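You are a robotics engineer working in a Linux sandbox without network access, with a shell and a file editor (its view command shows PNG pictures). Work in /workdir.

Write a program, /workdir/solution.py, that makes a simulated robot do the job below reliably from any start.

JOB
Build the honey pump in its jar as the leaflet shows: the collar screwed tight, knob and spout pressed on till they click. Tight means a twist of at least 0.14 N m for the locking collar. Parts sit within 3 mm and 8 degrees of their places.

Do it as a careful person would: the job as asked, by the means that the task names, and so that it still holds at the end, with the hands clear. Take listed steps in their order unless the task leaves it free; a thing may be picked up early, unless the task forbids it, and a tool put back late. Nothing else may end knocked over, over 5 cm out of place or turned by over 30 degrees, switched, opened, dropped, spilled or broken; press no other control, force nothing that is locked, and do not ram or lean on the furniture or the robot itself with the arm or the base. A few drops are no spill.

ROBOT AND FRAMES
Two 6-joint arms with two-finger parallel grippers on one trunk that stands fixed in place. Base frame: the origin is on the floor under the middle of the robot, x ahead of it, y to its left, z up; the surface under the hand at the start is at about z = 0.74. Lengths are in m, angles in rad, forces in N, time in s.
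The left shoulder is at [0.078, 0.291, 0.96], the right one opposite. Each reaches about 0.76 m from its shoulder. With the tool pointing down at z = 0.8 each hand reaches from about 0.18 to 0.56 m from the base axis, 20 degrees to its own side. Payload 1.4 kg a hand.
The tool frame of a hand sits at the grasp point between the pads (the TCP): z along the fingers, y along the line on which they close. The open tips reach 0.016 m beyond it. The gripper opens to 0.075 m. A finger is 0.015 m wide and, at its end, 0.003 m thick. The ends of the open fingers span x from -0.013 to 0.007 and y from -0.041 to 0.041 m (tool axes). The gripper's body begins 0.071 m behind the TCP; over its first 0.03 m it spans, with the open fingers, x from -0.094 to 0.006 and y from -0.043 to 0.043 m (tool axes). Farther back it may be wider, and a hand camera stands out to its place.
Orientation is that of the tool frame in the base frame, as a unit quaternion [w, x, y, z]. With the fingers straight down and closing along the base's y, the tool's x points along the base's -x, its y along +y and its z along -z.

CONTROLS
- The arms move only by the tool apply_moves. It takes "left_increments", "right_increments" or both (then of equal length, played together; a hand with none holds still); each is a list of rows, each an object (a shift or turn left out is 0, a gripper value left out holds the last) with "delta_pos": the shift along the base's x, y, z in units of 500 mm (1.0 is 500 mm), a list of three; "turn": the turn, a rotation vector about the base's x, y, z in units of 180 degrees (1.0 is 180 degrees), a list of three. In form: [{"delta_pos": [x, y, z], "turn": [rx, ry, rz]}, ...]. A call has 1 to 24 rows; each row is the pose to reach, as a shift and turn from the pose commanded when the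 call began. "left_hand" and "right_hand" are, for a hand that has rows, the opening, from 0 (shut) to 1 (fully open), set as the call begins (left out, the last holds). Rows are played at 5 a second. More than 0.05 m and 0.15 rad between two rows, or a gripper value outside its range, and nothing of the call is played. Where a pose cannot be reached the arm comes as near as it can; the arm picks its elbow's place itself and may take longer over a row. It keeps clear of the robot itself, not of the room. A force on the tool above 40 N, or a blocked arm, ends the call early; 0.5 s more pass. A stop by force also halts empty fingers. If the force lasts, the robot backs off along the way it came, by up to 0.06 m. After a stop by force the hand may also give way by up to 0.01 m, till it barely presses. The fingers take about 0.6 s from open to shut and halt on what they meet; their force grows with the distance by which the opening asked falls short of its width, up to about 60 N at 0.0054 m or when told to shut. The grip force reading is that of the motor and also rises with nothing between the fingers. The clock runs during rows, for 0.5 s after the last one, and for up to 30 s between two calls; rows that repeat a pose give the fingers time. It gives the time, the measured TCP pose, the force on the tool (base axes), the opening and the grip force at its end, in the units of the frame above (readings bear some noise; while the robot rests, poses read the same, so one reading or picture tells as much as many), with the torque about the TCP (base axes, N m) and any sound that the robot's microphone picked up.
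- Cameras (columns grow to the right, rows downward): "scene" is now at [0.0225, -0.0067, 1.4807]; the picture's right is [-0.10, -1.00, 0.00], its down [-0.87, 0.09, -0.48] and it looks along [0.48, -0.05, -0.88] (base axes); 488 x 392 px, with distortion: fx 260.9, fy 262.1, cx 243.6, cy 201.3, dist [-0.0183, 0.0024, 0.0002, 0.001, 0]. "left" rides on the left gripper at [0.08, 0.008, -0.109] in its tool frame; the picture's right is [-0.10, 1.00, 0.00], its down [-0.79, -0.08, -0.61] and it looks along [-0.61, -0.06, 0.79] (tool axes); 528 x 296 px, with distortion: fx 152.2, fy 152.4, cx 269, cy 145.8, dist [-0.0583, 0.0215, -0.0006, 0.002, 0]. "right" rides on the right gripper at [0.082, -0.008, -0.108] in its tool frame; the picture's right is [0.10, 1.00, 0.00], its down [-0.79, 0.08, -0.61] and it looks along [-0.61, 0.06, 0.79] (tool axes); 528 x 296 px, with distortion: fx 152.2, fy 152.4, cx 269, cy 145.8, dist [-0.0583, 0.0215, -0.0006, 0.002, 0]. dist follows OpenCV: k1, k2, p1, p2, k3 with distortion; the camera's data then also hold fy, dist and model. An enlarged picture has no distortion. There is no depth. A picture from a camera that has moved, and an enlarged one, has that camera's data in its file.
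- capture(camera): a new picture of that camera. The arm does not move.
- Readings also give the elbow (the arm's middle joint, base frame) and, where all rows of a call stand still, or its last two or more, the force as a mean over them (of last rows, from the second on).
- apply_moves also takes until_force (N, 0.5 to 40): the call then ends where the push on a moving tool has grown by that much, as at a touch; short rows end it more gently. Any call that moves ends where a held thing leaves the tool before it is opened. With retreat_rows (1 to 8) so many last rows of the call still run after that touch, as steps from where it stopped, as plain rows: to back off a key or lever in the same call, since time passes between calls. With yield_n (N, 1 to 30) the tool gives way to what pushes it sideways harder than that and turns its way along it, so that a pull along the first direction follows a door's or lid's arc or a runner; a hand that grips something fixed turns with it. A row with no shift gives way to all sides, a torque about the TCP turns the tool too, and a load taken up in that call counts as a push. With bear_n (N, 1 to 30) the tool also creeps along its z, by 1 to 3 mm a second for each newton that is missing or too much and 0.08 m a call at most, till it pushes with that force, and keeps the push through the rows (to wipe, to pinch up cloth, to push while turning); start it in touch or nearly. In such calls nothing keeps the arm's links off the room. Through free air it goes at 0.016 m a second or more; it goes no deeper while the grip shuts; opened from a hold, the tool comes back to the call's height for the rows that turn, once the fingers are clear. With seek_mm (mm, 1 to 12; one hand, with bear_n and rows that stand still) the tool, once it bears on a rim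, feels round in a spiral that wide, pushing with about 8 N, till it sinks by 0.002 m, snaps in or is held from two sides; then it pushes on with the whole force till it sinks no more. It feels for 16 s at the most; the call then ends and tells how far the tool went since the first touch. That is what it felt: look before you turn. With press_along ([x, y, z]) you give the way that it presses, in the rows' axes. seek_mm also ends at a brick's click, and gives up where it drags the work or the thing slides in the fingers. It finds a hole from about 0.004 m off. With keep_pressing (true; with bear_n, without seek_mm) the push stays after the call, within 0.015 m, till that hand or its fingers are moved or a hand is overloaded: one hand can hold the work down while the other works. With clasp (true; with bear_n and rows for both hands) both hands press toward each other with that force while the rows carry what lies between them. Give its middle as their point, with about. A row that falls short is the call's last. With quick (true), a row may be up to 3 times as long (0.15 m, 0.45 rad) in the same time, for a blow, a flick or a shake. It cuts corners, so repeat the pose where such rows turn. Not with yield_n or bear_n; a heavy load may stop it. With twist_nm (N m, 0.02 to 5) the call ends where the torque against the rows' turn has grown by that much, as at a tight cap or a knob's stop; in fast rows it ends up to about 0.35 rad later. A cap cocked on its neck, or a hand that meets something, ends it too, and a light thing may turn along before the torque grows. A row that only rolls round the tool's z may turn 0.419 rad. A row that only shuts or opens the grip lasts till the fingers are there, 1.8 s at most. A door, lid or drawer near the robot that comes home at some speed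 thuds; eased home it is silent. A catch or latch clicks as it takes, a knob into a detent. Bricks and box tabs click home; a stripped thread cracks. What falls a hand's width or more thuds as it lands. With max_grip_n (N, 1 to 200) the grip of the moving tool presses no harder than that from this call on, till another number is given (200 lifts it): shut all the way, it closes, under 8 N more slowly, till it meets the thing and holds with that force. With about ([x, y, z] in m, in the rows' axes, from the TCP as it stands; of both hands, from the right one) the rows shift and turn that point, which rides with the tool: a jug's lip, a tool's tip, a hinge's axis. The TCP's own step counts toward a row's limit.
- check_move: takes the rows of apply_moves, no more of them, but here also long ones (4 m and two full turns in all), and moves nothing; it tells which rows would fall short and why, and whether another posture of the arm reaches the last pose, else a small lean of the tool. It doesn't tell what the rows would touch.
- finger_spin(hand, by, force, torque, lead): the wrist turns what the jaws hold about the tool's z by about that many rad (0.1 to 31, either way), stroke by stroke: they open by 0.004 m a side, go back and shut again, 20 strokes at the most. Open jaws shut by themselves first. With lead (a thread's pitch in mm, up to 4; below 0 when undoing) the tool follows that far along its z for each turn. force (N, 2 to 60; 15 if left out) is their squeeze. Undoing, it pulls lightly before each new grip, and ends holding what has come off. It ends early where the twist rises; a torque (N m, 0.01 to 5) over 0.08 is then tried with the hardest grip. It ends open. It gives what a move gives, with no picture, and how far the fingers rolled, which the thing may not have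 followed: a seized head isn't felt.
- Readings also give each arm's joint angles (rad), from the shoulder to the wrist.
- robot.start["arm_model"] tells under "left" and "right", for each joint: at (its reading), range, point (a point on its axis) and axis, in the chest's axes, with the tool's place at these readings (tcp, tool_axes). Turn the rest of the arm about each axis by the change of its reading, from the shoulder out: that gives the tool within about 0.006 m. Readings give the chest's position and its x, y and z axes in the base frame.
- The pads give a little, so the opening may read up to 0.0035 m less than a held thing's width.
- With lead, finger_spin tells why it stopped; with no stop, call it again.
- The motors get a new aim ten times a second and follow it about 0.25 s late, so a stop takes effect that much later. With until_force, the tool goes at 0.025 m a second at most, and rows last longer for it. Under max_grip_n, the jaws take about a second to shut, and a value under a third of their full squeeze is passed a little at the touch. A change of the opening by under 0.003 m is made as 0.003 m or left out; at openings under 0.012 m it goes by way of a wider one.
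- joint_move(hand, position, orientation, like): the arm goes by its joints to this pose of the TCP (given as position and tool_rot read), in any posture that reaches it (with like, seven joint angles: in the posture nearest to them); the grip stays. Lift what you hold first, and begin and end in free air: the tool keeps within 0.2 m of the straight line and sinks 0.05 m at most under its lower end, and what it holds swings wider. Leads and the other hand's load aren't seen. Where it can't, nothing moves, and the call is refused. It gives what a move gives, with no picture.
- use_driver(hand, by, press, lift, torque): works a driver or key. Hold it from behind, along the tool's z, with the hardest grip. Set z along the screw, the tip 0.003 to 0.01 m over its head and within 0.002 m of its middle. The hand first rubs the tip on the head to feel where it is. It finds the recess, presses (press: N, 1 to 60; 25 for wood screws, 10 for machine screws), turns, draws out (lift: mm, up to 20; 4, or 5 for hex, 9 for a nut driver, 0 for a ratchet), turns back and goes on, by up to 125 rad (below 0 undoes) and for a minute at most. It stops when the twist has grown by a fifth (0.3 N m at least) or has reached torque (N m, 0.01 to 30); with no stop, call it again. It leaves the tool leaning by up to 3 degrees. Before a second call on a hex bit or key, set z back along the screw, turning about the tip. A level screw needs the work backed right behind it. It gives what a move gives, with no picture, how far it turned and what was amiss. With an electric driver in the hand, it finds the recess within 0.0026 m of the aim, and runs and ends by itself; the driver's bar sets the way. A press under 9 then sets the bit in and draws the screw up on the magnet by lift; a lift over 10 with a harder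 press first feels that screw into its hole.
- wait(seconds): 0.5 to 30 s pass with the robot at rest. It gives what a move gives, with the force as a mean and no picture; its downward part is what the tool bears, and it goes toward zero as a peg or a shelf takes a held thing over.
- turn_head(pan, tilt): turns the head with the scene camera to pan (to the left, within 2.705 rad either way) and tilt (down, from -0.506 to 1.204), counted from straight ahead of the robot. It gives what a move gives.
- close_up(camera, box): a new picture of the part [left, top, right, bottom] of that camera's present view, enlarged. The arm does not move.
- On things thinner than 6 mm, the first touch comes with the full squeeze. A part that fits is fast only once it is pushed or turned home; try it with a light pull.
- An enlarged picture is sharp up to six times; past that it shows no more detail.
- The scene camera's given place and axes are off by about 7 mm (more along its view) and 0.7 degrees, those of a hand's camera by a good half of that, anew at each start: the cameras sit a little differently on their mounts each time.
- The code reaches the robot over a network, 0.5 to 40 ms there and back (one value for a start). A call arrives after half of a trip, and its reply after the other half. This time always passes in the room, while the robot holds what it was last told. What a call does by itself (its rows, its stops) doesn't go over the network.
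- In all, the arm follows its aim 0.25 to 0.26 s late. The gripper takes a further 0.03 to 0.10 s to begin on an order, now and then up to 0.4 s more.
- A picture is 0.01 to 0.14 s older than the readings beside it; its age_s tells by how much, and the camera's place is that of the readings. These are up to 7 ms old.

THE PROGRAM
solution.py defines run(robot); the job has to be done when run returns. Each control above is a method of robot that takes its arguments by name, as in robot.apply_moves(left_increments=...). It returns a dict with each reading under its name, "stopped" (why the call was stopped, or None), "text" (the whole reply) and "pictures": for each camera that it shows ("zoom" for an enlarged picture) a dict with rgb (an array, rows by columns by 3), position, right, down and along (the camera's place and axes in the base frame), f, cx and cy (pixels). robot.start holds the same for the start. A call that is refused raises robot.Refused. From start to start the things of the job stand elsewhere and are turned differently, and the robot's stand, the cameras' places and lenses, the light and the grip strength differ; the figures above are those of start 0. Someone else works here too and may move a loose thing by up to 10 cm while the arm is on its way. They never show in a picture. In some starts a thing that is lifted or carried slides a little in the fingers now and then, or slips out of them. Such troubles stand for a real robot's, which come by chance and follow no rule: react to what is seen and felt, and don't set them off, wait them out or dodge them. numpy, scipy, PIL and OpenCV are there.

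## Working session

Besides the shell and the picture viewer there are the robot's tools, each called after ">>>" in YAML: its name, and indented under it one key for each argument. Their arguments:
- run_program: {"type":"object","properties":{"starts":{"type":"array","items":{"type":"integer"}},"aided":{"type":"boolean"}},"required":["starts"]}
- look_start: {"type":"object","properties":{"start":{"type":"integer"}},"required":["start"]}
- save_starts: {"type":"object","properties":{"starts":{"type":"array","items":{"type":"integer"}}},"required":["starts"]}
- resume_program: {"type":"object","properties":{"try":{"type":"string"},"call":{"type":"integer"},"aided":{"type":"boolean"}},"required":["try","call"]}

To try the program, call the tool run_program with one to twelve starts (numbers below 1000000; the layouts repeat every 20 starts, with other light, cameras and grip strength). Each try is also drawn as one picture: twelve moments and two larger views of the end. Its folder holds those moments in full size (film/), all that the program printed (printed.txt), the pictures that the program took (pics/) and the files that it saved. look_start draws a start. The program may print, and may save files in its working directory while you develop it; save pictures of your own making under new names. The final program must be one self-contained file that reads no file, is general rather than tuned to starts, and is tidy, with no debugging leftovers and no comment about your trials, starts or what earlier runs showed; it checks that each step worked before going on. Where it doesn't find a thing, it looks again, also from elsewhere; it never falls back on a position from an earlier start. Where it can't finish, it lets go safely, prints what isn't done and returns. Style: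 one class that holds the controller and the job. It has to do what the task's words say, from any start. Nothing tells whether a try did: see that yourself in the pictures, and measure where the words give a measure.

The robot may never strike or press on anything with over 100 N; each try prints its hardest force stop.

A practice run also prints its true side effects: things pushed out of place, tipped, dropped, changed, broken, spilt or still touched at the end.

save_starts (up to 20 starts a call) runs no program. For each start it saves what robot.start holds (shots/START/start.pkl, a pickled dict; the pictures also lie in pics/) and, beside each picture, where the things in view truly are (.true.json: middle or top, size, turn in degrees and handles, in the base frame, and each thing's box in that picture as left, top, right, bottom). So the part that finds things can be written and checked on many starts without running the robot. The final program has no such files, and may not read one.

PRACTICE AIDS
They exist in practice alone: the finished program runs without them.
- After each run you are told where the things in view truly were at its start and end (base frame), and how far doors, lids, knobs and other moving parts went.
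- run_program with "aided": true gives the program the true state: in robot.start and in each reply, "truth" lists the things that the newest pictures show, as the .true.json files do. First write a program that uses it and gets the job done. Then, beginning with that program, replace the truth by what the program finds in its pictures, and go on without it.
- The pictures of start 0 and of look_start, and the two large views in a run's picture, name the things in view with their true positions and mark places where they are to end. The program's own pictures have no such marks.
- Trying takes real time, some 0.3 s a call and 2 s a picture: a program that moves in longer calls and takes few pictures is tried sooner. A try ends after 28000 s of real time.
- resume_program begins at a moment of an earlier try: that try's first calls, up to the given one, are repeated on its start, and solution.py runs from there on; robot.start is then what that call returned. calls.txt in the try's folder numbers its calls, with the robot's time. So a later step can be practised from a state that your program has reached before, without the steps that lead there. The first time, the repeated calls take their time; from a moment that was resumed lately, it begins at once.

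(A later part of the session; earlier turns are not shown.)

View /tmp/a.png

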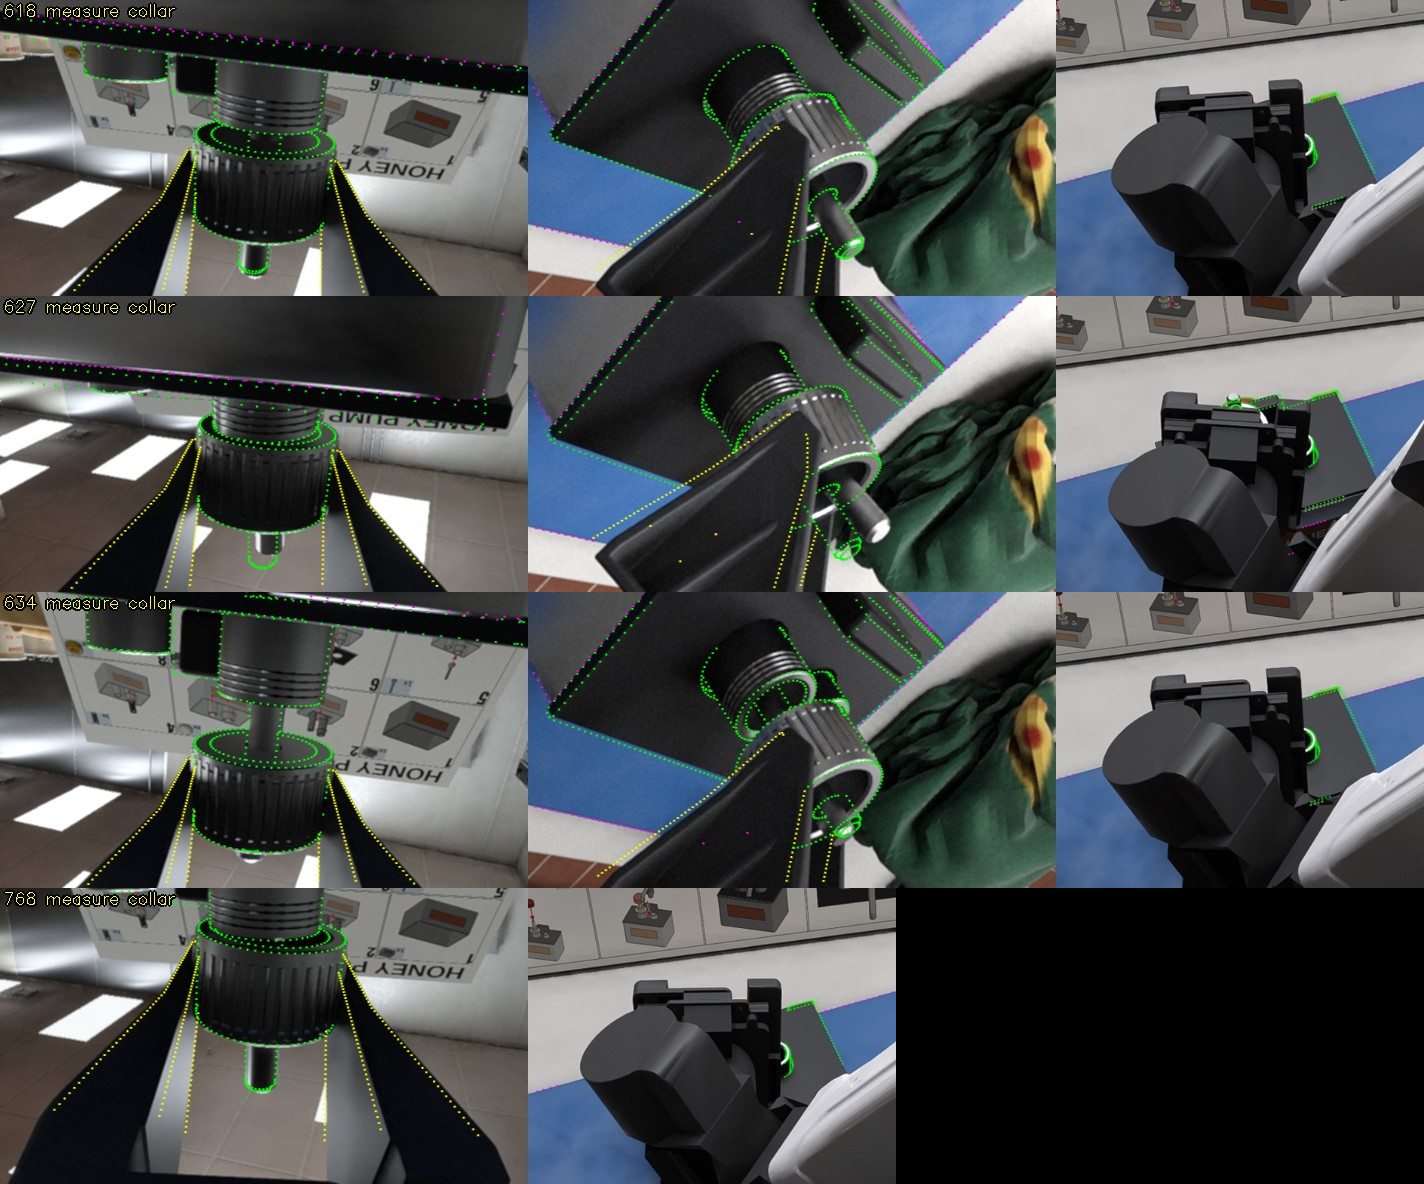

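```bash
cd /workdir; ls; wc -l src/*.py dev/core.py
```

```text
__pycache__
build.py
dev
kin0.py
lg
mont.py
old
pics
runs
shots
solution.py
src
start0
sv.py
tab.py
   107 src/a_head.py
    93 src/b_shapes.py
    83 src/c_parts.py
   325 src/d_vision.py
   224 src/d_wfind.py
   192 src/e_arm.py
   104 src/f_grips.py
   235 src/g_control.py
   137 src/h_look.py
   110 src/i_survey.py
   182 src/j_plan.py
   193 src/k_handle.py
   202 src/l_job.py
  2187 dev/core.py
  4374 total
```

```bash
cd /workdir; cat src/k_handle.py
```

```text
    # ---- handling

    def pick(self, part, plan):
        """Takes hold of a part; gives the arm that has it."""
        if not np.isfinite(plan.cost):
            part.chain, part.views, part.guesses = (), [], []
            raise RuntimeError(f"no hand can get at the {part.name}")
        arm, grip = plan.arm, plan.grip @ plan.skew
        planned = placed(part.chain) @ grip
        part.tried.append(planned[:3, 2])
        self.set_fingers(arm, plan.width + plan.spare)
        way = planned[:3, 2] if plan.along else -Z
        self.travel(arm, pose(-APPROACH * way) @ planned)
        if not self.confirm(arm, part) or length(twist(planned, placed(part.chain) @ grip) * REACH) > 8 * MM:
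            raise RuntimeError(f"the {part.name} was not where it had been")
        tool = placed(part.chain) @ grip
        # On the board's edge, the finger on the low side has to touch first, or the part is pushed off.
        sides = ground(carry(tool, np.outer((plan.width / 2, -plan.width / 2), Y) + 8 * MM * Z))
        self.close_in(arm, tool @ pose(2.5 * MM * np.sign(sides[0] - sides[1]) * Y), way)
        self.grasp(arm, plan.width, part.force, plan.spare - SPARE)
        slip = twist(tool, arm.tool.pose) * (1, 0, 1, 0, 1, 0)
        held = node(inverse(twisted(plan.grip, slip)), 2 * MM, 3 * DEG)
        arm.part, part.width = part, min(arm.width, plan.width)
        part.chain, part.views, part.guesses = (arm.tool, held), [], []
        return arm

    def drag(self, part, plan):
        """Draws a part to a better place with the shut fingertips on top of it; tells whether there was a way.

        The tips first rub a small circle, so that they drop into the part's hole if it has one.
        """
        way = self.plan_drag(part, plan)
        if way:
            arm, tool, shift = way
            self.set_fingers(arm, 0)
            self.travel(arm, pose(HOVER * Z) @ tool)
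            self.look(arm, tool[:3, 3], 80 * MM)
            self.line_up(arm, pose(4 * MM * Z) @ tool, -Z, 1.5 * MM, 15 * MM * Z)
            self.glide(arm, pose(-2 * MM * Z) @ tool, 0.1)
            arm.push = 2.0
            rub = np.vstack([hoop(4, -2, count=8), -2 * Z]) * MM
            self.drive(arm, [motor_angles(arm, pose(spot) @ tool) for spot in rub], 0.1)
            self.glide(arm, pose(shift - 2 * MM * Z) @ tool, 0.15)
            arm.push = 0.0
            self.glide(arm, pose(shift + HOVER * Z) @ tool)
            part.guesses = list(pose(np.outer((0, 1), shift)) @ placed(part.chain))
            part.chain, part.views, part.tried = (), [], []
        return bool(way)

    def close_in(self, arm, tool, way):
        """Brings the open fingers along a way to a grip."""
        for back, within in (0.6 * APPROACH, 2.5 * MM), (0, 1.2 * MM):
            self.glide(arm, pose(-back * way) @ tool)
            self.line_up(arm, pose(-back * way) @ tool, way, within)

    def grasp(self, arm, width, force, extra=0.0):
        """Shuts the fingers gently, and then firmly if they have met something of this width, or some extra."""
        self.set_fingers(arm, 0, 8)
        if arm.width > width + 3.5 * MM:
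            self.set_fingers(arm, 0, min(force, 18))
        if not -3.5 * MM < arm.width - width < 3.5 * MM + extra:
            self.back_off(arm, width + SPARE + extra)
            raise RuntimeError("the fingers missed the part")
        self.set_fingers(arm, 0, force)

    def lift(self, arm):
        """Raises the held part straight up, clear of what it stood on."""
        held, middle = self.held_pose(arm), arm.part.shape.middle
        depth = (carry(self.gate_pose(arm.part.seat.gates[0]), middle) - carry(held, middle))[2]
        self.glide(arm, pose((max(depth + HOVER, 0) if on_pump(held) else LIFT) * Z) @ true_links(arm, arm.wanted)[6])

    def back_off(self, arm, opening):
        """Opens the fingers and draws the hand back along them."""
        self.set_fingers(arm, opening)
        self.glide(arm, arm.tool.pose @ pose(-APPROACH * Z))

    def let_go(self, arm):
        self.part_with(arm)
        self.back_off(arm, arm.width + RELEASE + 1 * MM)

    def measure(self, arm, around, radius, helpers=(), hosts=()):
        """Places the held part in the hand, and what it is to go on, by all cameras that can see them."""
        part, held = arm.part, arm.part.chain[1]
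        hands, hosts = [arm, *helpers], [host for host in hosts if host.chain]
        for host in hosts:
            frame = placed(host.chain)
            host.chain = node(pose((host.seat.height - frame[2, 3]) * Z) @ frame, *host.seat.play),
        views = [view for hand in hands for view in self.look(hand, around, radius)]
        views.append(self.snap(self.scene, around, radius))
        zooms = views[1::2] + views[-1:]
        pivots = [0] if "ball" in part.name else steps(-24, 24, 2)
        slips = twist_grid(steps(-12, 12, 1.5), [0], steps(-12, 12, 1.5), [0], pivots, [0])
        pad = pose(8 * MM * Z)
        slips, doubt = pad @ twisted(np.eye(4), slips) @ inverse(pad), length(slips / np.repeat([8 * MM, 16 * DEG], 3))
        motions = arm.tool.pose @ slips @ inverse(arm.tool.pose)
        scores = sum(try_motions(view, motions, max(1.0, 0.7 * MM * view.size[1] / 2 / radius), [part.name])
                     for view in zooms)
        held.pose = held.prior = slips[(scores - 0.04 * doubt).argmax()] @ held.pose
        nodes = [held, self.scene.chain[0], *[hand.tool for hand in helpers], *[host.chain[0] for host in hosts]]
        names = [part.name, *LANDMARKS, *[host.name for host in hosts]]
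        fit(views, nodes, np.array([1.5, 1, 0.6, 0.3, 0]) * MM, names)

    def attend(self, arm, point, descent):
        """Sends the free hand to watch a point from across the line of sight of this arm, which is to descend."""
        helper, own = self.other(arm), unit(point - placed(arm.chain)[:3, 3])
        lowered = [thing(item.name, item.shape, node(pose(-descent * Z)), *item.chain, margin=5 * MM)
                   for item in arm.things]

        def worth(sights):
            return np.abs(np.cross(sights[:, :3, 2], own)[:, 2]) + 0.3 * sights[:, 2, 2]
        return [helper] * any(self.go_to_watch(helper, point + rise * Z, (0.24, 0.28, 0.33, 0.4), worth, lowered)
                              for rise in (0, 50 * MM))

    def tool_over(self, arm, gate, turn, height):
        """The tool's pose with the held part so high over a gate."""
        return pose(height * Z) @ self.gate_pose(gate) @ turn @ inverse(arm.part.chain[1].pose)

    def offset(self, arm, gate, turn):
        """How far the held part is from entering a gate."""
        mouth = carry(placed(gate.host.chain), gate.point)
        return carry(arm.tool.pose @ inverse(self.tool_over(arm, gate, turn, 0)), mouth) - mouth

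    def sight(self, arm, gate, helpers):
        """Measures the held part and the gate that it is at."""
        mouth, form = carry(placed(gate.host.chain), gate.point), arm.part.shape
        middle = (mouth + carry(self.held_pose(arm), form.middle)) / 2
        self.measure(arm, middle, 0.8 * form.reach + 25 * MM, helpers, [gate.host])

    def align(self, arm, gate, turn, helpers):
        """Brings the held part to just over a gate."""
        for allowed in np.array([1.2, 1.2, 1.6, 2])[:gate.looks] * gate.within:
            self.sight(arm, gate, helpers)
            miss, tool = self.offset(arm, gate, turn), self.tool_over(arm, gate, turn, 5 * MM)
            if length(miss[:2]) < allowed and miss[2] < 9 * MM:
                return
            if miss[2] > 12 * MM:
                self.glide(arm, tool)
            point = carry(inverse(self.tool_over(arm, gate, turn, 0)), carry(placed(gate.host.chain), gate.point))
            self.line_up(arm, tool, -Z, gate.within, point)

    def lower(self, arm, gate, turn, depth, helpers, play):
        """Lowers the held part so deep into a gate; tells whether it got there, within some play to the side.

        A part that is held up feels round for its way in, and is measured anew, as it may have turned in the fingers.
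        """
        def entered():
            miss = self.offset(arm, gate, turn)
            return miss[2] + depth < max(5.5 * MM, 0.4 * depth) and length(miss[:2]) < play + gate.within
        self.glide(arm, self.tool_over(arm, gate, turn, -depth), 0.06 if depth <= ENTRY else 0.15)
        if not entered():
            self.send(arm, [arm.aim] * 2, bear_n=5, seek_mm=4, press_along=[0, 0, -1])
            self.sight(arm, gate, helpers)
        return entered()

    def put(self, arm, turn, depth):
        """Lowers the held part through the gates of its seat, watched by the other hand."""
        gates = arm.part.seat.gates
        self.travel(arm, self.tool_over(arm, gates[0], turn, HOVER))
        descent = self.held_pose(arm)[2, 3] - self.gate_pose(gates[-1])[2, 3] + depth
        helpers = self.attend(arm, carry(placed(gates[-1].host.chain), gates[-1].point).clip((-1, -1, 0.1)), descent)
        for gate in gates:
            retreat = self.offset(arm, gate, turn)[2] if gate is not gates[0] else 0
            for failures, play in enumerate(np.array([3, 4, 6, 9]) * MM):
                self.align(arm, gate, turn, helpers)
                if self.lower(arm, gate, turn, min(depth, ENTRY), helpers, play) and (
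                        gate is not gates[-1] or depth <= ENTRY
                        or self.lower(arm, gate, turn, depth, helpers, play) or failures > 1):
                    break
                self.glide(arm, self.tool_over(arm, gate, turn, max(retreat, 12 * MM)))
            else:
                raise RuntimeError(f"the {arm.part.name} did not go in")
        return helpers

    def shove(self, arm, tool, force):
        """A short push straight down with the tool at a pose; it eases off within the same call."""
        self.glide(arm, tool)
        light, arm.push = arm.push, force
        rows = row_aims(arm.aim, arm.wanted + yielding(arm, arm.wanted), 0.8)
        arm.push = light
        return self.send(arm, rows + rows[-1:] * 2 + rows[::-1] + [arm.aim])

    def press(self, arm):
        """Pushes the held part home, harder by steps and then rocking it, till it clicks."""
        part, gate = arm.part, arm.part.seat.gates[-1]
        offs = length(twist(self.gate_pose(gate) @ part.symmetries, self.held_pose(arm))[:, 3:])
        turn, rocks = part.symmetries[offs.argmin()], [spin(axis, 2.5 * DEG) for axis in (Y, -Y, X, -X)]
        arm.push = 3.0
        for force, rock in [(force, np.eye(4)) for force in range(13, 32, 3)] + [(31, rock) for rock in rocks]:
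            if self.clicked or not self.shove(arm, self.tool_over(arm, gate, rock @ turn, -part.seat.depths[0]), force):
                break
        arm.push = 0.0
        self.glide(arm, self.tool_over(arm, gate, turn, part.seat.height - self.gate_pose(gate)[2, 3]))
```

```bash
cd /workdir; cat src/l_job.py
```

```text
    # ---- the job

    def set_seats(self):
        """For each part: the gates that it passes, how deep it may be let go, and the height at which it rests."""
        kit, jar = self.kit, Record(name="jar", chain=())

        def gate(host, point, height, within, looks=4):
            return Record(host=host, point=np.multiply(point, MM), height=height * MM, within=within * MM, looks=looks)

        def seat(height, depths, *gates, clicks=False, shades=None, plainness=0.37, play=((0.8, 0.8, 1), 2.5)):
            return Record(height=height * MM, depths=np.multiply(depths, MM), gates=gates, clicks=clicks, shades=shades,
                          plainness=plainness, play=(np.multiply(play[0], MM), np.multiply(play[1], DEG)))
        barrel, outlet, rod = (kit.body, (*BARREL, 112)), (kit.body, (*OUTLET, 103.7)), (kit.plunger, (0, 0, 85))
        kit.body.seat = seat(4.3, [13], gate(jar, (0, 0, JAR_TOP), 0, 6, 1), gate(jar, (0, 0, 15), 0, 0.6, 1),
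                             plainness=0.45, play=((0.6, 0.6, 0.05), (0.05, 0.05, 1)))
        kit.first_ball.seat = seat(20, [-4, -8], gate(*barrel, -8, 2.5, 1), shades=(3, 13.8))
        kit.second_ball.seat = seat(20, [-4, -8], gate(*outlet, -8, 2, 1), shades=(3, 10.7))
        kit.spring.seat = seat(28, [30, 22, 15], gate(*barrel, 0, 0.6), shades=(10.2, 13.8))
        kit.plunger.seat = seat(83, [35, 25], gate(*barrel, 0, 0.4))
        kit.lid.seat = seat(90.3, [26, 20, 14], gate(kit.body, (0, 7, 165), 0, 3, 1),
                            gate(kit.body, (0, 0, 112), 0, 0.6), plainness=0.57)
        kit.collar.seat = seat(100.2, [14, 10], gate(*rod, 23, 1), gate(*barrel, 0, 0.6))
        kit.ring.seat = seat(120.4, [25, 18, 12], gate(*rod, 0, 0.8))
        kit.knob.seat = seat(158, [11], gate(*rod, 0, 0.6), clicks=True)
        kit.spout.seat = seat(108.4, [17], gate(*outlet, -16, 0.8), clicks=True, plainness=0.3)

    def holding(self, arm):
        """The grip as it now is."""
        return Record(tools=inverse(arm.part.chain[1].pose)[None], widths=np.array([arm.width]))

    def holder(self, part):
        return next((arm for arm in self.arms if arm.part is part), None)

    def set_down(self, arm, spots, costs=0.0, limit=np.inf):
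        """Sets the held part down at the best of some spots, if that costs less than a limit."""
        part = arm.part
        frames = spots[:, None] @ part.symmetries
        costs = self.hold_costs(arm, frames, self.holding(arm), self.standing(part))[..., 0].T + costs
        if costs.min(initial=np.inf) >= limit:
            return False
        tool = frames[np.unravel_index(costs.T.argmin(), costs.T.shape)] @ inverse(part.chain[1].pose)
        self.travel(arm, pose(LIFT * Z) @ tool)
        self.glide(arm, pose(8 * MM * Z) @ tool)
        self.glide(arm, pose(-1 * MM * Z) @ tool, 0.06)
        if arm.tool.pose[2, 3] > tool[2, 3] + 8 * MM:
            raise RuntimeError(f"the {part.name} did not come down on the board")
        self.let_go(arm)
        return True

    def bring(self, part):
        """Gets a part into a hand that can put it on its seat; gives the arm, the part's turn and its depth."""
        for _ in range(7):
            if not self.holder(part):
                self.locate(part)
                plan = self.plan_pick(part)
                if (plan.risk > 7 or plan.cost > 26) and self.drag(part, plan):
                    continue
                self.lift(self.pick(part, plan))
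                part.tried.pop()
            arm = self.holder(part)
            self.measure(arm, carry(self.held_pose(arm), part.shape.middle), part.shape.reach + 25 * MM)
            costs = self.seat_costs(arm, part, self.holding(arm))[..., 0]
            if costs.min() > 20 and self.set_down(arm, *self.detours(part, self.direct_costs(part))[:2], costs.min()):
                continue
            if not np.isfinite(costs.min()):
                break
            depth, turn = np.unravel_index(costs.argmin(), costs.shape)
            return arm, part.symmetries[turn], part.seat.depths[depth]
        raise RuntimeError(f"no grip was found with which the {part.name} goes in")

    def peer(self, part):
        """Looks down a tube for a part: the metal that it shades is as bright as the tube's rim while it is bare."""
        gate, rest = part.seat.gates[0], self.rest_pose(part)
        mouth, (inner, outer) = carry(placed(gate.host.chain), gate.point), part.seat.shades
        for arm in self.view_closely(mouth, (0.17, 0.2, 0.24), lambda sights: -40 * sights[:, 2, 2],
                                     squints=steps(-40, 40, 20) * DEG):
            view = self.look(arm, mouth, 30 * MM)[1]
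            shaded = carry(rest, hoop(inner, 0) * MM)
            shaded = shaded[~hidden(placed(view.chain)[:3, 3], shaded, view.things, start=50 * MM)]
            if len(shaded):
                return colours(view, shaded).mean() < 0.32 * colours(view, mouth + hoop(outer, 0) * MM).mean()
        return False

    def seated(self, part, hands=()):
        """Whether the cameras show a part on its seat; one that is yet to click may stand a little proud."""
        rest = self.rest_pose(part)
        if part.seat.shades:
            part.chain = ()
            return self.peer(part)
        hands = hands or self.view_closely(carry(rest, part.shape.middle).clip((-1, -1, 0.1)), (0.2, 0.25, 0.3),
                                           lambda sights: -np.abs(sights[:, 2, 2] + 0.6))
        if not self.watch(part, rest, hands):
            return False
        proud = 2 * (part.seat.clicks and not self.clicked)
        off = twist(rest, placed(part.chain)) / np.r_[np.array([3, 3, 3 + proud]) * MM, np.array([6, 6, 5]) * DEG]
        return np.abs(off[:5 if part.round else 6]).max() < 1

    def leave(self, arm, helpers=()):
        """Leaves the held part on its seat, pressed if it clicks, and sees that it is there."""
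        part = arm.part
        if part.seat.clicks:
            self.press(arm)
        self.let_go(arm)
        if not self.seated(part, [arm, *helpers]):
            raise RuntimeError(f"the {part.name} is not home")

    def install(self, part):
        """Puts a part on its seat; if it doesn't click by the grip that brought it, it is gripped anew."""
        near = on_pump(placed(part.chain)) if part.chain else part.over_pump
        if self.holder(part) or not near or not self.seated(part):
            arm, turn, depth = self.bring(part)
            self.clicked = False
            self.follow_kit()
            self.leave(arm, self.put(arm, turn, depth))
        if part.seat.clicks and not self.clicked:
            self.leave(self.pick(part, self.plan_pick(part)))
            if not self.clicked:
                raise RuntimeError(f"the {part.name} has not clicked")
        part.done = True

    def turn_collar(self, arm, stroke, force, legs, pace, **options):
        """One stroke in some legs, and the way back with open fingers.

        Gives the twist that was read last, infinite if the robot stopped; a leg that reads tight is the last.
        """
        self.grasp(arm, COLLAR_WIDTH, force)
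        arm.push = 4.0
        for leg in legs:
            free = self.drive(arm, leg, pace, **options)
            felt = self.reply[arm.name + "_ft_torque"][2] if free else np.inf
            if felt > TIGHT:
                break
        arm.push = 0.0
        self.set_fingers(arm, COLLAR_WIDTH + RELEASE)
        reached = length(stroke - arm.angles).argmin()
        self.drive(arm, [*stroke[reached:0:-2], stroke[0]])
        return felt

    def tighten(self, collar):
        """Screws the collar down; once it resists, its twist is measured in a slow turn with a hard grip."""
        arm, grips = self.plan_strokes()
        self.set_fingers(arm, COLLAR_WIDTH + RELEASE)
        home = pose(np.r_[self.rest_pose(collar)[:2, 3], COLLAR_HOME])
        self.travel(arm, home @ grips[0] @ pose(-APPROACH * Z))
        self.look(arm, home[:3, 3], 50 * MM)
        self.close_in(arm, home @ grips[0], grips[0, :3, 2])
        stroke = np.array([motor_angles(arm, home @ grip) for grip in grips])
        for _ in range(350 // len(stroke)):
            if (self.turn_collar(arm, stroke, 28, [stroke[::2]], 0.9, twist_nm=0.2) > 0.5 * TIGHT
                    and TIGHT < self.turn_collar(arm, stroke, 45, stroke[1:11, None], 0.25) < np.inf):
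                break
        else:
            raise RuntimeError("the collar does not come tight")
        self.back_off(arm, COLLAR_WIDTH + RELEASE)
        collar.seat.height = COLLAR_HOME
        if not self.seated(collar):
            raise RuntimeError("the collar is tight, but not down on the lid")

    def stand_down(self):
        """Clears the hands from the work; what they hold is set down on the board."""
        for arm in self.arms:
            arm.push = 0.0
            with contextlib.suppress(*self.troubles):
                close = self.gaps(arm, arm.angles[None], self.standing())[0] < 12 * MM
                if arm.part:
                    if close or on_pump(self.held_pose(arm)):
                        self.lift(arm)
                    self.set_down(arm, self.free_spots(arm.part, arm.part.rests))
                elif close:
                    self.back_off(arm, arm.width + RELEASE)
        for arm in self.arms:
            with contextlib.suppress(*self.troubles):
                self.park(arm)

    def persist(self, step, *arguments):
        """Tries a step till it works; tells whether it did."""
        for _ in range(ATTEMPTS):
            try:
                if self.scene.chain and step != self.find_kit:
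                    self.follow_kit()
                step(*arguments)
                return True
            except self.troubles as trouble:
                print(f"Trouble: {trouble}.")
                self.stand_down()
        return False

    def build(self):
        tasks = [("find the kit", self.find_kit), ("find the parts", self.find_parts)]
        for part in self.parts:
            tasks.append((f"fit the {part.name}", self.install, part))
            if part is self.kit.collar:
                tasks.append(("tighten the collar", self.tighten, part))
        while tasks and self.persist(*tasks[0][1:]):
            tasks.pop(0)
        self.stand_down()
        print("Not done: " + ", ".join(task[0] for task in tasks) if tasks else "The pump is built.")


def run(robot):
    HoneyPump(robot).build()
```

```bash
cd /workdir; cat src/j_plan.py
```

```text
    # ---- planning

    def hold_costs(self, arm, frames, grips, things, lift=LIFT, spare=SPARE, approach=APPROACH):
        """What it costs an arm to be at a part in each of these poses by each grip; infinite where it can't."""
        if frames.ndim > 2 and len(frames) > 1 and frames.size * len(grips.tools) > 16 * 100000:
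            return np.concatenate([self.hold_costs(arm, half, grips, things, lift, spare, approach)
                                   for half in np.array_split(frames, 2)])
        tools = frames[..., None, :, :] @ grips.tools
        costs = np.where(tools[..., 2, 2] < 0.2, 0.0, np.inf)
        openings = np.broadcast_to(grips.widths + spare, costs.shape)

        def reach(tools, _):
            return 25 * (leeway(motor_angles(arm, tools)) - 0.04)

        def room(tools, openings):
            gap = hand_room(tools, openings, things) / MM
            return np.maximum(gap - 0.5, (gap + 2.5) / 25)

        def shut_room(tools, openings):
            return 3 * finger_room(tools, openings - spare - 1 * MM, things) / MM + 5

        def elbow_room(tools, _):
            return limb_room(true_links(arm, motor_angles(arm, tools)), things) / MM - 3

        def comfort(tools, _):
            postures = motor_angles(arm, tools) + 0.25 * arm.side * np.eye(6)[0]
            return 1 / (0.01 + postures ** 2 @ (0.5, 0.1, 0, 0, 0.15, 0.1))
        ends = [*dict.fromkeys([(0, 0), (lift, 0), (0, approach)])]
        tests = [*itertools.product((reach, room), [*ends, (lift / 2, 0)]), *itertools.product([elbow_room], ends),
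                 (shut_room, (0, 0)), (comfort, (0, 0))]
        for test, (up, back) in tests:
            live = np.isfinite(costs)
            if live.any():
                margin = test(pose(up * Z) @ tools[live] @ pose(-back * Z), openings[live])
                costs[live] += np.where(margin > 0, 1 / (np.abs(margin) + 0.1), np.inf)
        return costs

    def gate_pose(self, gate):
        """The pose of a part as it begins to pass a gate."""
        upright = placed(self.kit.body.chain)[:3, :3] if self.kit.body.done else np.eye(3)
        heading = rot(rotvec(upright) * Z)
        return pose(carry(placed(gate.host.chain), gate.point) - gate.height * Z, heading)

    def rest_pose(self, part):
        """Where a part comes to rest on its seat."""
        frame = self.gate_pose(part.seat.gates[-1])
        frame[2, 3] = part.seat.height
        return frame

    def seat_costs(self, arm, part, grips):
        """What it costs to put a part on its seat: for each depth to let go at, each turn of it and each grip."""
        gates, depths = part.seat.gates, part.seat.depths
        frames = pose(-np.outer(depths, Z))[:, None] @ self.gate_pose(gates[-1]) @ part.symmetries
        lift = self.gate_pose(gates[0])[2, 3] + HOVER - frames[0, 0, 2, 3]
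        costs = self.hold_costs(arm, frames, grips, self.standing(part), lift, RELEASE)
        if part.seat.clicks:
            costs[..., length(carry(grips.tools, 8 * MM * Z)[:, :2]) > 14 * MM] = np.inf
        live = np.isfinite(costs)
        if live.any():
            postures = motor_angles(arm, (frames[:, :, None] @ grips.tools)[live])
            frames = links(postures)
            lever = length((frames[:, 6] - frames[:, 3])[:, :2, 3])
            costs[live] += 0.2 / leeway(postures) + 3 * np.tanh((lever / 0.15) ** 2) * part.seat.clicks
        return costs + 0.5 * np.arange(len(depths))[:, None, None]

    def free_spots(self, part, ups):
        """Poses in which a part can be set down on the board with one of these sides up, at the roomiest places."""
        flat = lay_flat(part, pose(rotation=swing(ups, Z)) @ pose(-part.shape.middle))
        flat[:, 2, 3] -= headroom(part.shape, pose(0.5 * Z) @ flat)[0] - 0.5
        turns = [spin(Z, steps(0, 0 if part.round and frame[2, 2] > 0.9 else 340, 20) * DEG) @ frame for frame in flat]
        others = [item for item in self.standing(part) if item.name not in ("board", "table", "room", "trunk")]
        room = cv2.distanceTransform(1 - footprint(others, 90), cv2.DIST_L2, 5) * CELL
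        places = grid(steps(-90, 90, 1), steps(-90, 90, 1), [0]) * CELL
        appeal = self.chance.normal(0, 1 * MM, len(places)) - 0.03 * length(places - (-0.1, 0, 0))
        offsets, footing = part.beads[:, :3] - part.shape.middle, (26 if part is self.kit.lid else 44) * MM
        core = part.shape.middle + unit(offsets) * np.minimum(length(offsets), footing)[:, None]
        spots = []
        for turn in np.vstack(turns):
            gaps = cv2.erode(room, footprint([thing("", part.shape, node(turn))], 25)).ravel()
            on_board = ground(places + carry(turn, core).min(0)) + ground(places + carry(turn, core).max(0)) == 0
            worth = np.where(on_board & (gaps > 9 * MM), np.minimum(gaps, 35 * MM) + appeal, -np.inf)
            for _ in range(8):
                if np.isfinite(worth.max()):
                    spots.append(pose(places[worth.argmax()]) @ turn)
                    worth[length(places - places[worth.argmax()]) < 50 * MM] = -np.inf
        return np.reshape(spots, (-1, 4, 4))

    def detours(self, part, direct):
        """Spots to set a part down at and take it anew; the cost of finishing from each, and by each grip."""
        spots, things = self.free_spots(part, part.rests), self.standing(part)
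        holds = np.array([self.hold_costs(arm, spots[:, None] @ part.symmetries, part.grips, things).min(1)
                          for arm in self.arms])
        by_grip, rolling = direct, spots[:, 2, 2] < 0.9
        for _ in range(3):
            by_spot = (holds + by_grip[:, None]).min((0, 2)) + DETOUR * (1 + rolling * part.round)
            by_grip = np.minimum(direct, (holds + by_spot[:, None]).min(1, initial=np.inf) + part.grips.costs)
        return spots, by_spot, by_grip

    def direct_costs(self, part):
        return np.array([self.seat_costs(arm, part, part.grips).min((0, 1)) for arm in self.arms]) + part.grips.costs

    def plan_strokes(self):
        """The arm, and its grip, that can turn the collar farthest at a stroke; and the collar's turns along it."""
        tools = tool_pose(17 * MM * Z, 0, steps(-40, 50, 5) * DEG) @ pose(np.array([2, 0, -6]) * MM)
        ways = Record(tools=tools, widths=np.full(len(tools), COLLAR_WIDTH))
        turns = spin(Z, steps(360, -360, -5) * DEG)
        frames = pose(np.r_[self.rest_pose(self.kit.collar)[:2, 3], COLLAR_HOME]) @ turns
        costs = np.array([self.hold_costs(arm, frames, ways, self.standing(), 0, RELEASE) for arm in self.arms])
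        for count in range(25, 4, -2):
            sums = np.lib.stride_tricks.sliding_window_view(costs, count, axis=1).sum(-1)
            if np.isfinite(sums.min()):
                side, first, k = np.unravel_index(sums.argmin(), sums.shape)
                return self.arms[side], turns[first:first + count] @ tools[k]
        raise RuntimeError("no hand can turn the collar")

    def plan_pick(self, part):
        """The best way to take a loose part.

        In a tight place the hand may come from straight above, and askew: the part then turns to the fingers.
        """
        frames, things = placed(part.chain) @ part.symmetries, self.standing(part)
        ways, picks = [], []
        for turn, along in [(SKEWS[0], True)] + [(turn, False) for turn in SKEWS]:
            way = Record(skew=pose(8 * MM * Z, rot(turn)) @ pose(-8 * MM * Z), spare=SPARE + 20 * MM * length(turn),
                         along=along)
            askew = Record(tools=part.grips.tools @ way.skew, widths=part.grips.widths)
            costs = np.array([self.hold_costs(arm, frames, askew, things, LIFT, way.spare, APPROACH * along)
                              for arm in self.arms])
            tools, live = frames[:, None] @ askew.tools, np.isfinite(costs).any(0)
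            if not along:
                live[live] = fitting(thing("", part.shape, *part.chain), tools[live],
                                     np.broadcast_to(askew.widths + way.spare, live.shape)[live], -Z)
            costs += np.where(live, 0.5 * (not along) + 12 * length(turn), np.inf)
            costs += sum(3 * (angle_between(tools[..., :3, 2], tried) < 20 * DEG) for tried in part.tried)
            ways.append(way)
            picks.append(costs)
            if np.min(picks) < 3:
                break
        onward = self.direct_costs(part)
        if (picks + onward[:, None]).min() > 1.5 * DETOUR:
            onward = self.detours(part, onward)[2]
        costs = picks + np.square(picks) / 10 + onward[:, None]
        best = way, side, turn, k = np.unravel_index(costs.argmin(), costs.shape)
        return Record(arm=self.arms[side], grip=part.symmetries[turn] @ part.grips.tools[k], width=part.grips.widths[k],
                      cost=costs[best], risk=np.array(picks)[best], onward=onward, **vars(ways[way]))

    def plan_drag(self, part, plan):
        """The arm, the pose of its shut fingertips on a part, and a shift that betters a plan to take it; or None.

        The steeper the fingers stand, the better they catch.
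        """
        frame, things = placed(part.chain), self.standing(part)
        steady = part.name in SQUAT and abs(frame[2, 2]) > 0.95
        if not steady and np.isfinite(plan.cost):
            return None
        corners = carry(frame, part.shape.corners)
        heights = corners @ (frame[:3, 2] * frame[2, 2] if steady else Z)
        top = corners[heights > heights.max() - 0.5 * MM].mean(0)
        shifts = np.multiply.outer((0.04, 0.08, 0.12), hoop(1, 0, count=24)[1:]).reshape(-1, 3)
        ways = pose(np.multiply.outer(steps(0.125, 1, 0.125), shifts)) @ frame
        shifts = shifts[(clearance(pose(3 * MM * Z) @ ways, part.beads, things).min(0) > -1 * MM)
                        & (np.abs(headroom(part.shape, ways[-1]).min(0)) < 3 * MM)]
        ends = pose(shifts)[:, None] @ frame @ part.symmetries
        picks = np.array([self.hold_costs(arm, ends, part.grips, things).min(1) for arm in self.arms])
        picks, best = (picks + plan.onward[:, None]).min((0, 2)), (plan.cost, None)
        for arm in self.arms:
            leans = grid(steps(-180, 175, 5), steps(0, 70, 5), steps(-180, 170, 10)) * DEG
            for _ in range(3):
                tips = tool_pose(top, *leans.T) @ pose(np.array([-1, 0, -16]) * MM)
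                tips[:, 2, 3] += np.abs(tips[:, 2, :2]) @ (4 * MM, 4 * MM)
                costs = self.hold_costs(arm, np.eye(4), Record(tools=tips, widths=0.0), things, HOVER, 0, 0)
                costs += 2 / np.maximum(-tips[:, 2, 2] - tips[:, 2, 0].clip(-0.3), 0.01)
                few = np.argsort(costs)[:150]
                leans = np.repeat(leans[few], 30, 0) + self.chance.normal(0, 2 * DEG, (4500, 3))
            ways = pose(np.multiply.outer((0.3, 0.6, 1), shifts))
            costs = (self.hold_costs(arm, ways, Record(tools=tips[few], widths=0.0), things, HOVER, 0, 0).mean(0)
                     + costs[few] + picks[:, None])
            if costs.min(initial=np.inf) < best[0]:
                shift, k = np.unravel_index(costs.argmin(), costs.shape)
                best = costs.min(), (arm, tips[few[k]], shifts[shift])
        return best[1]
```

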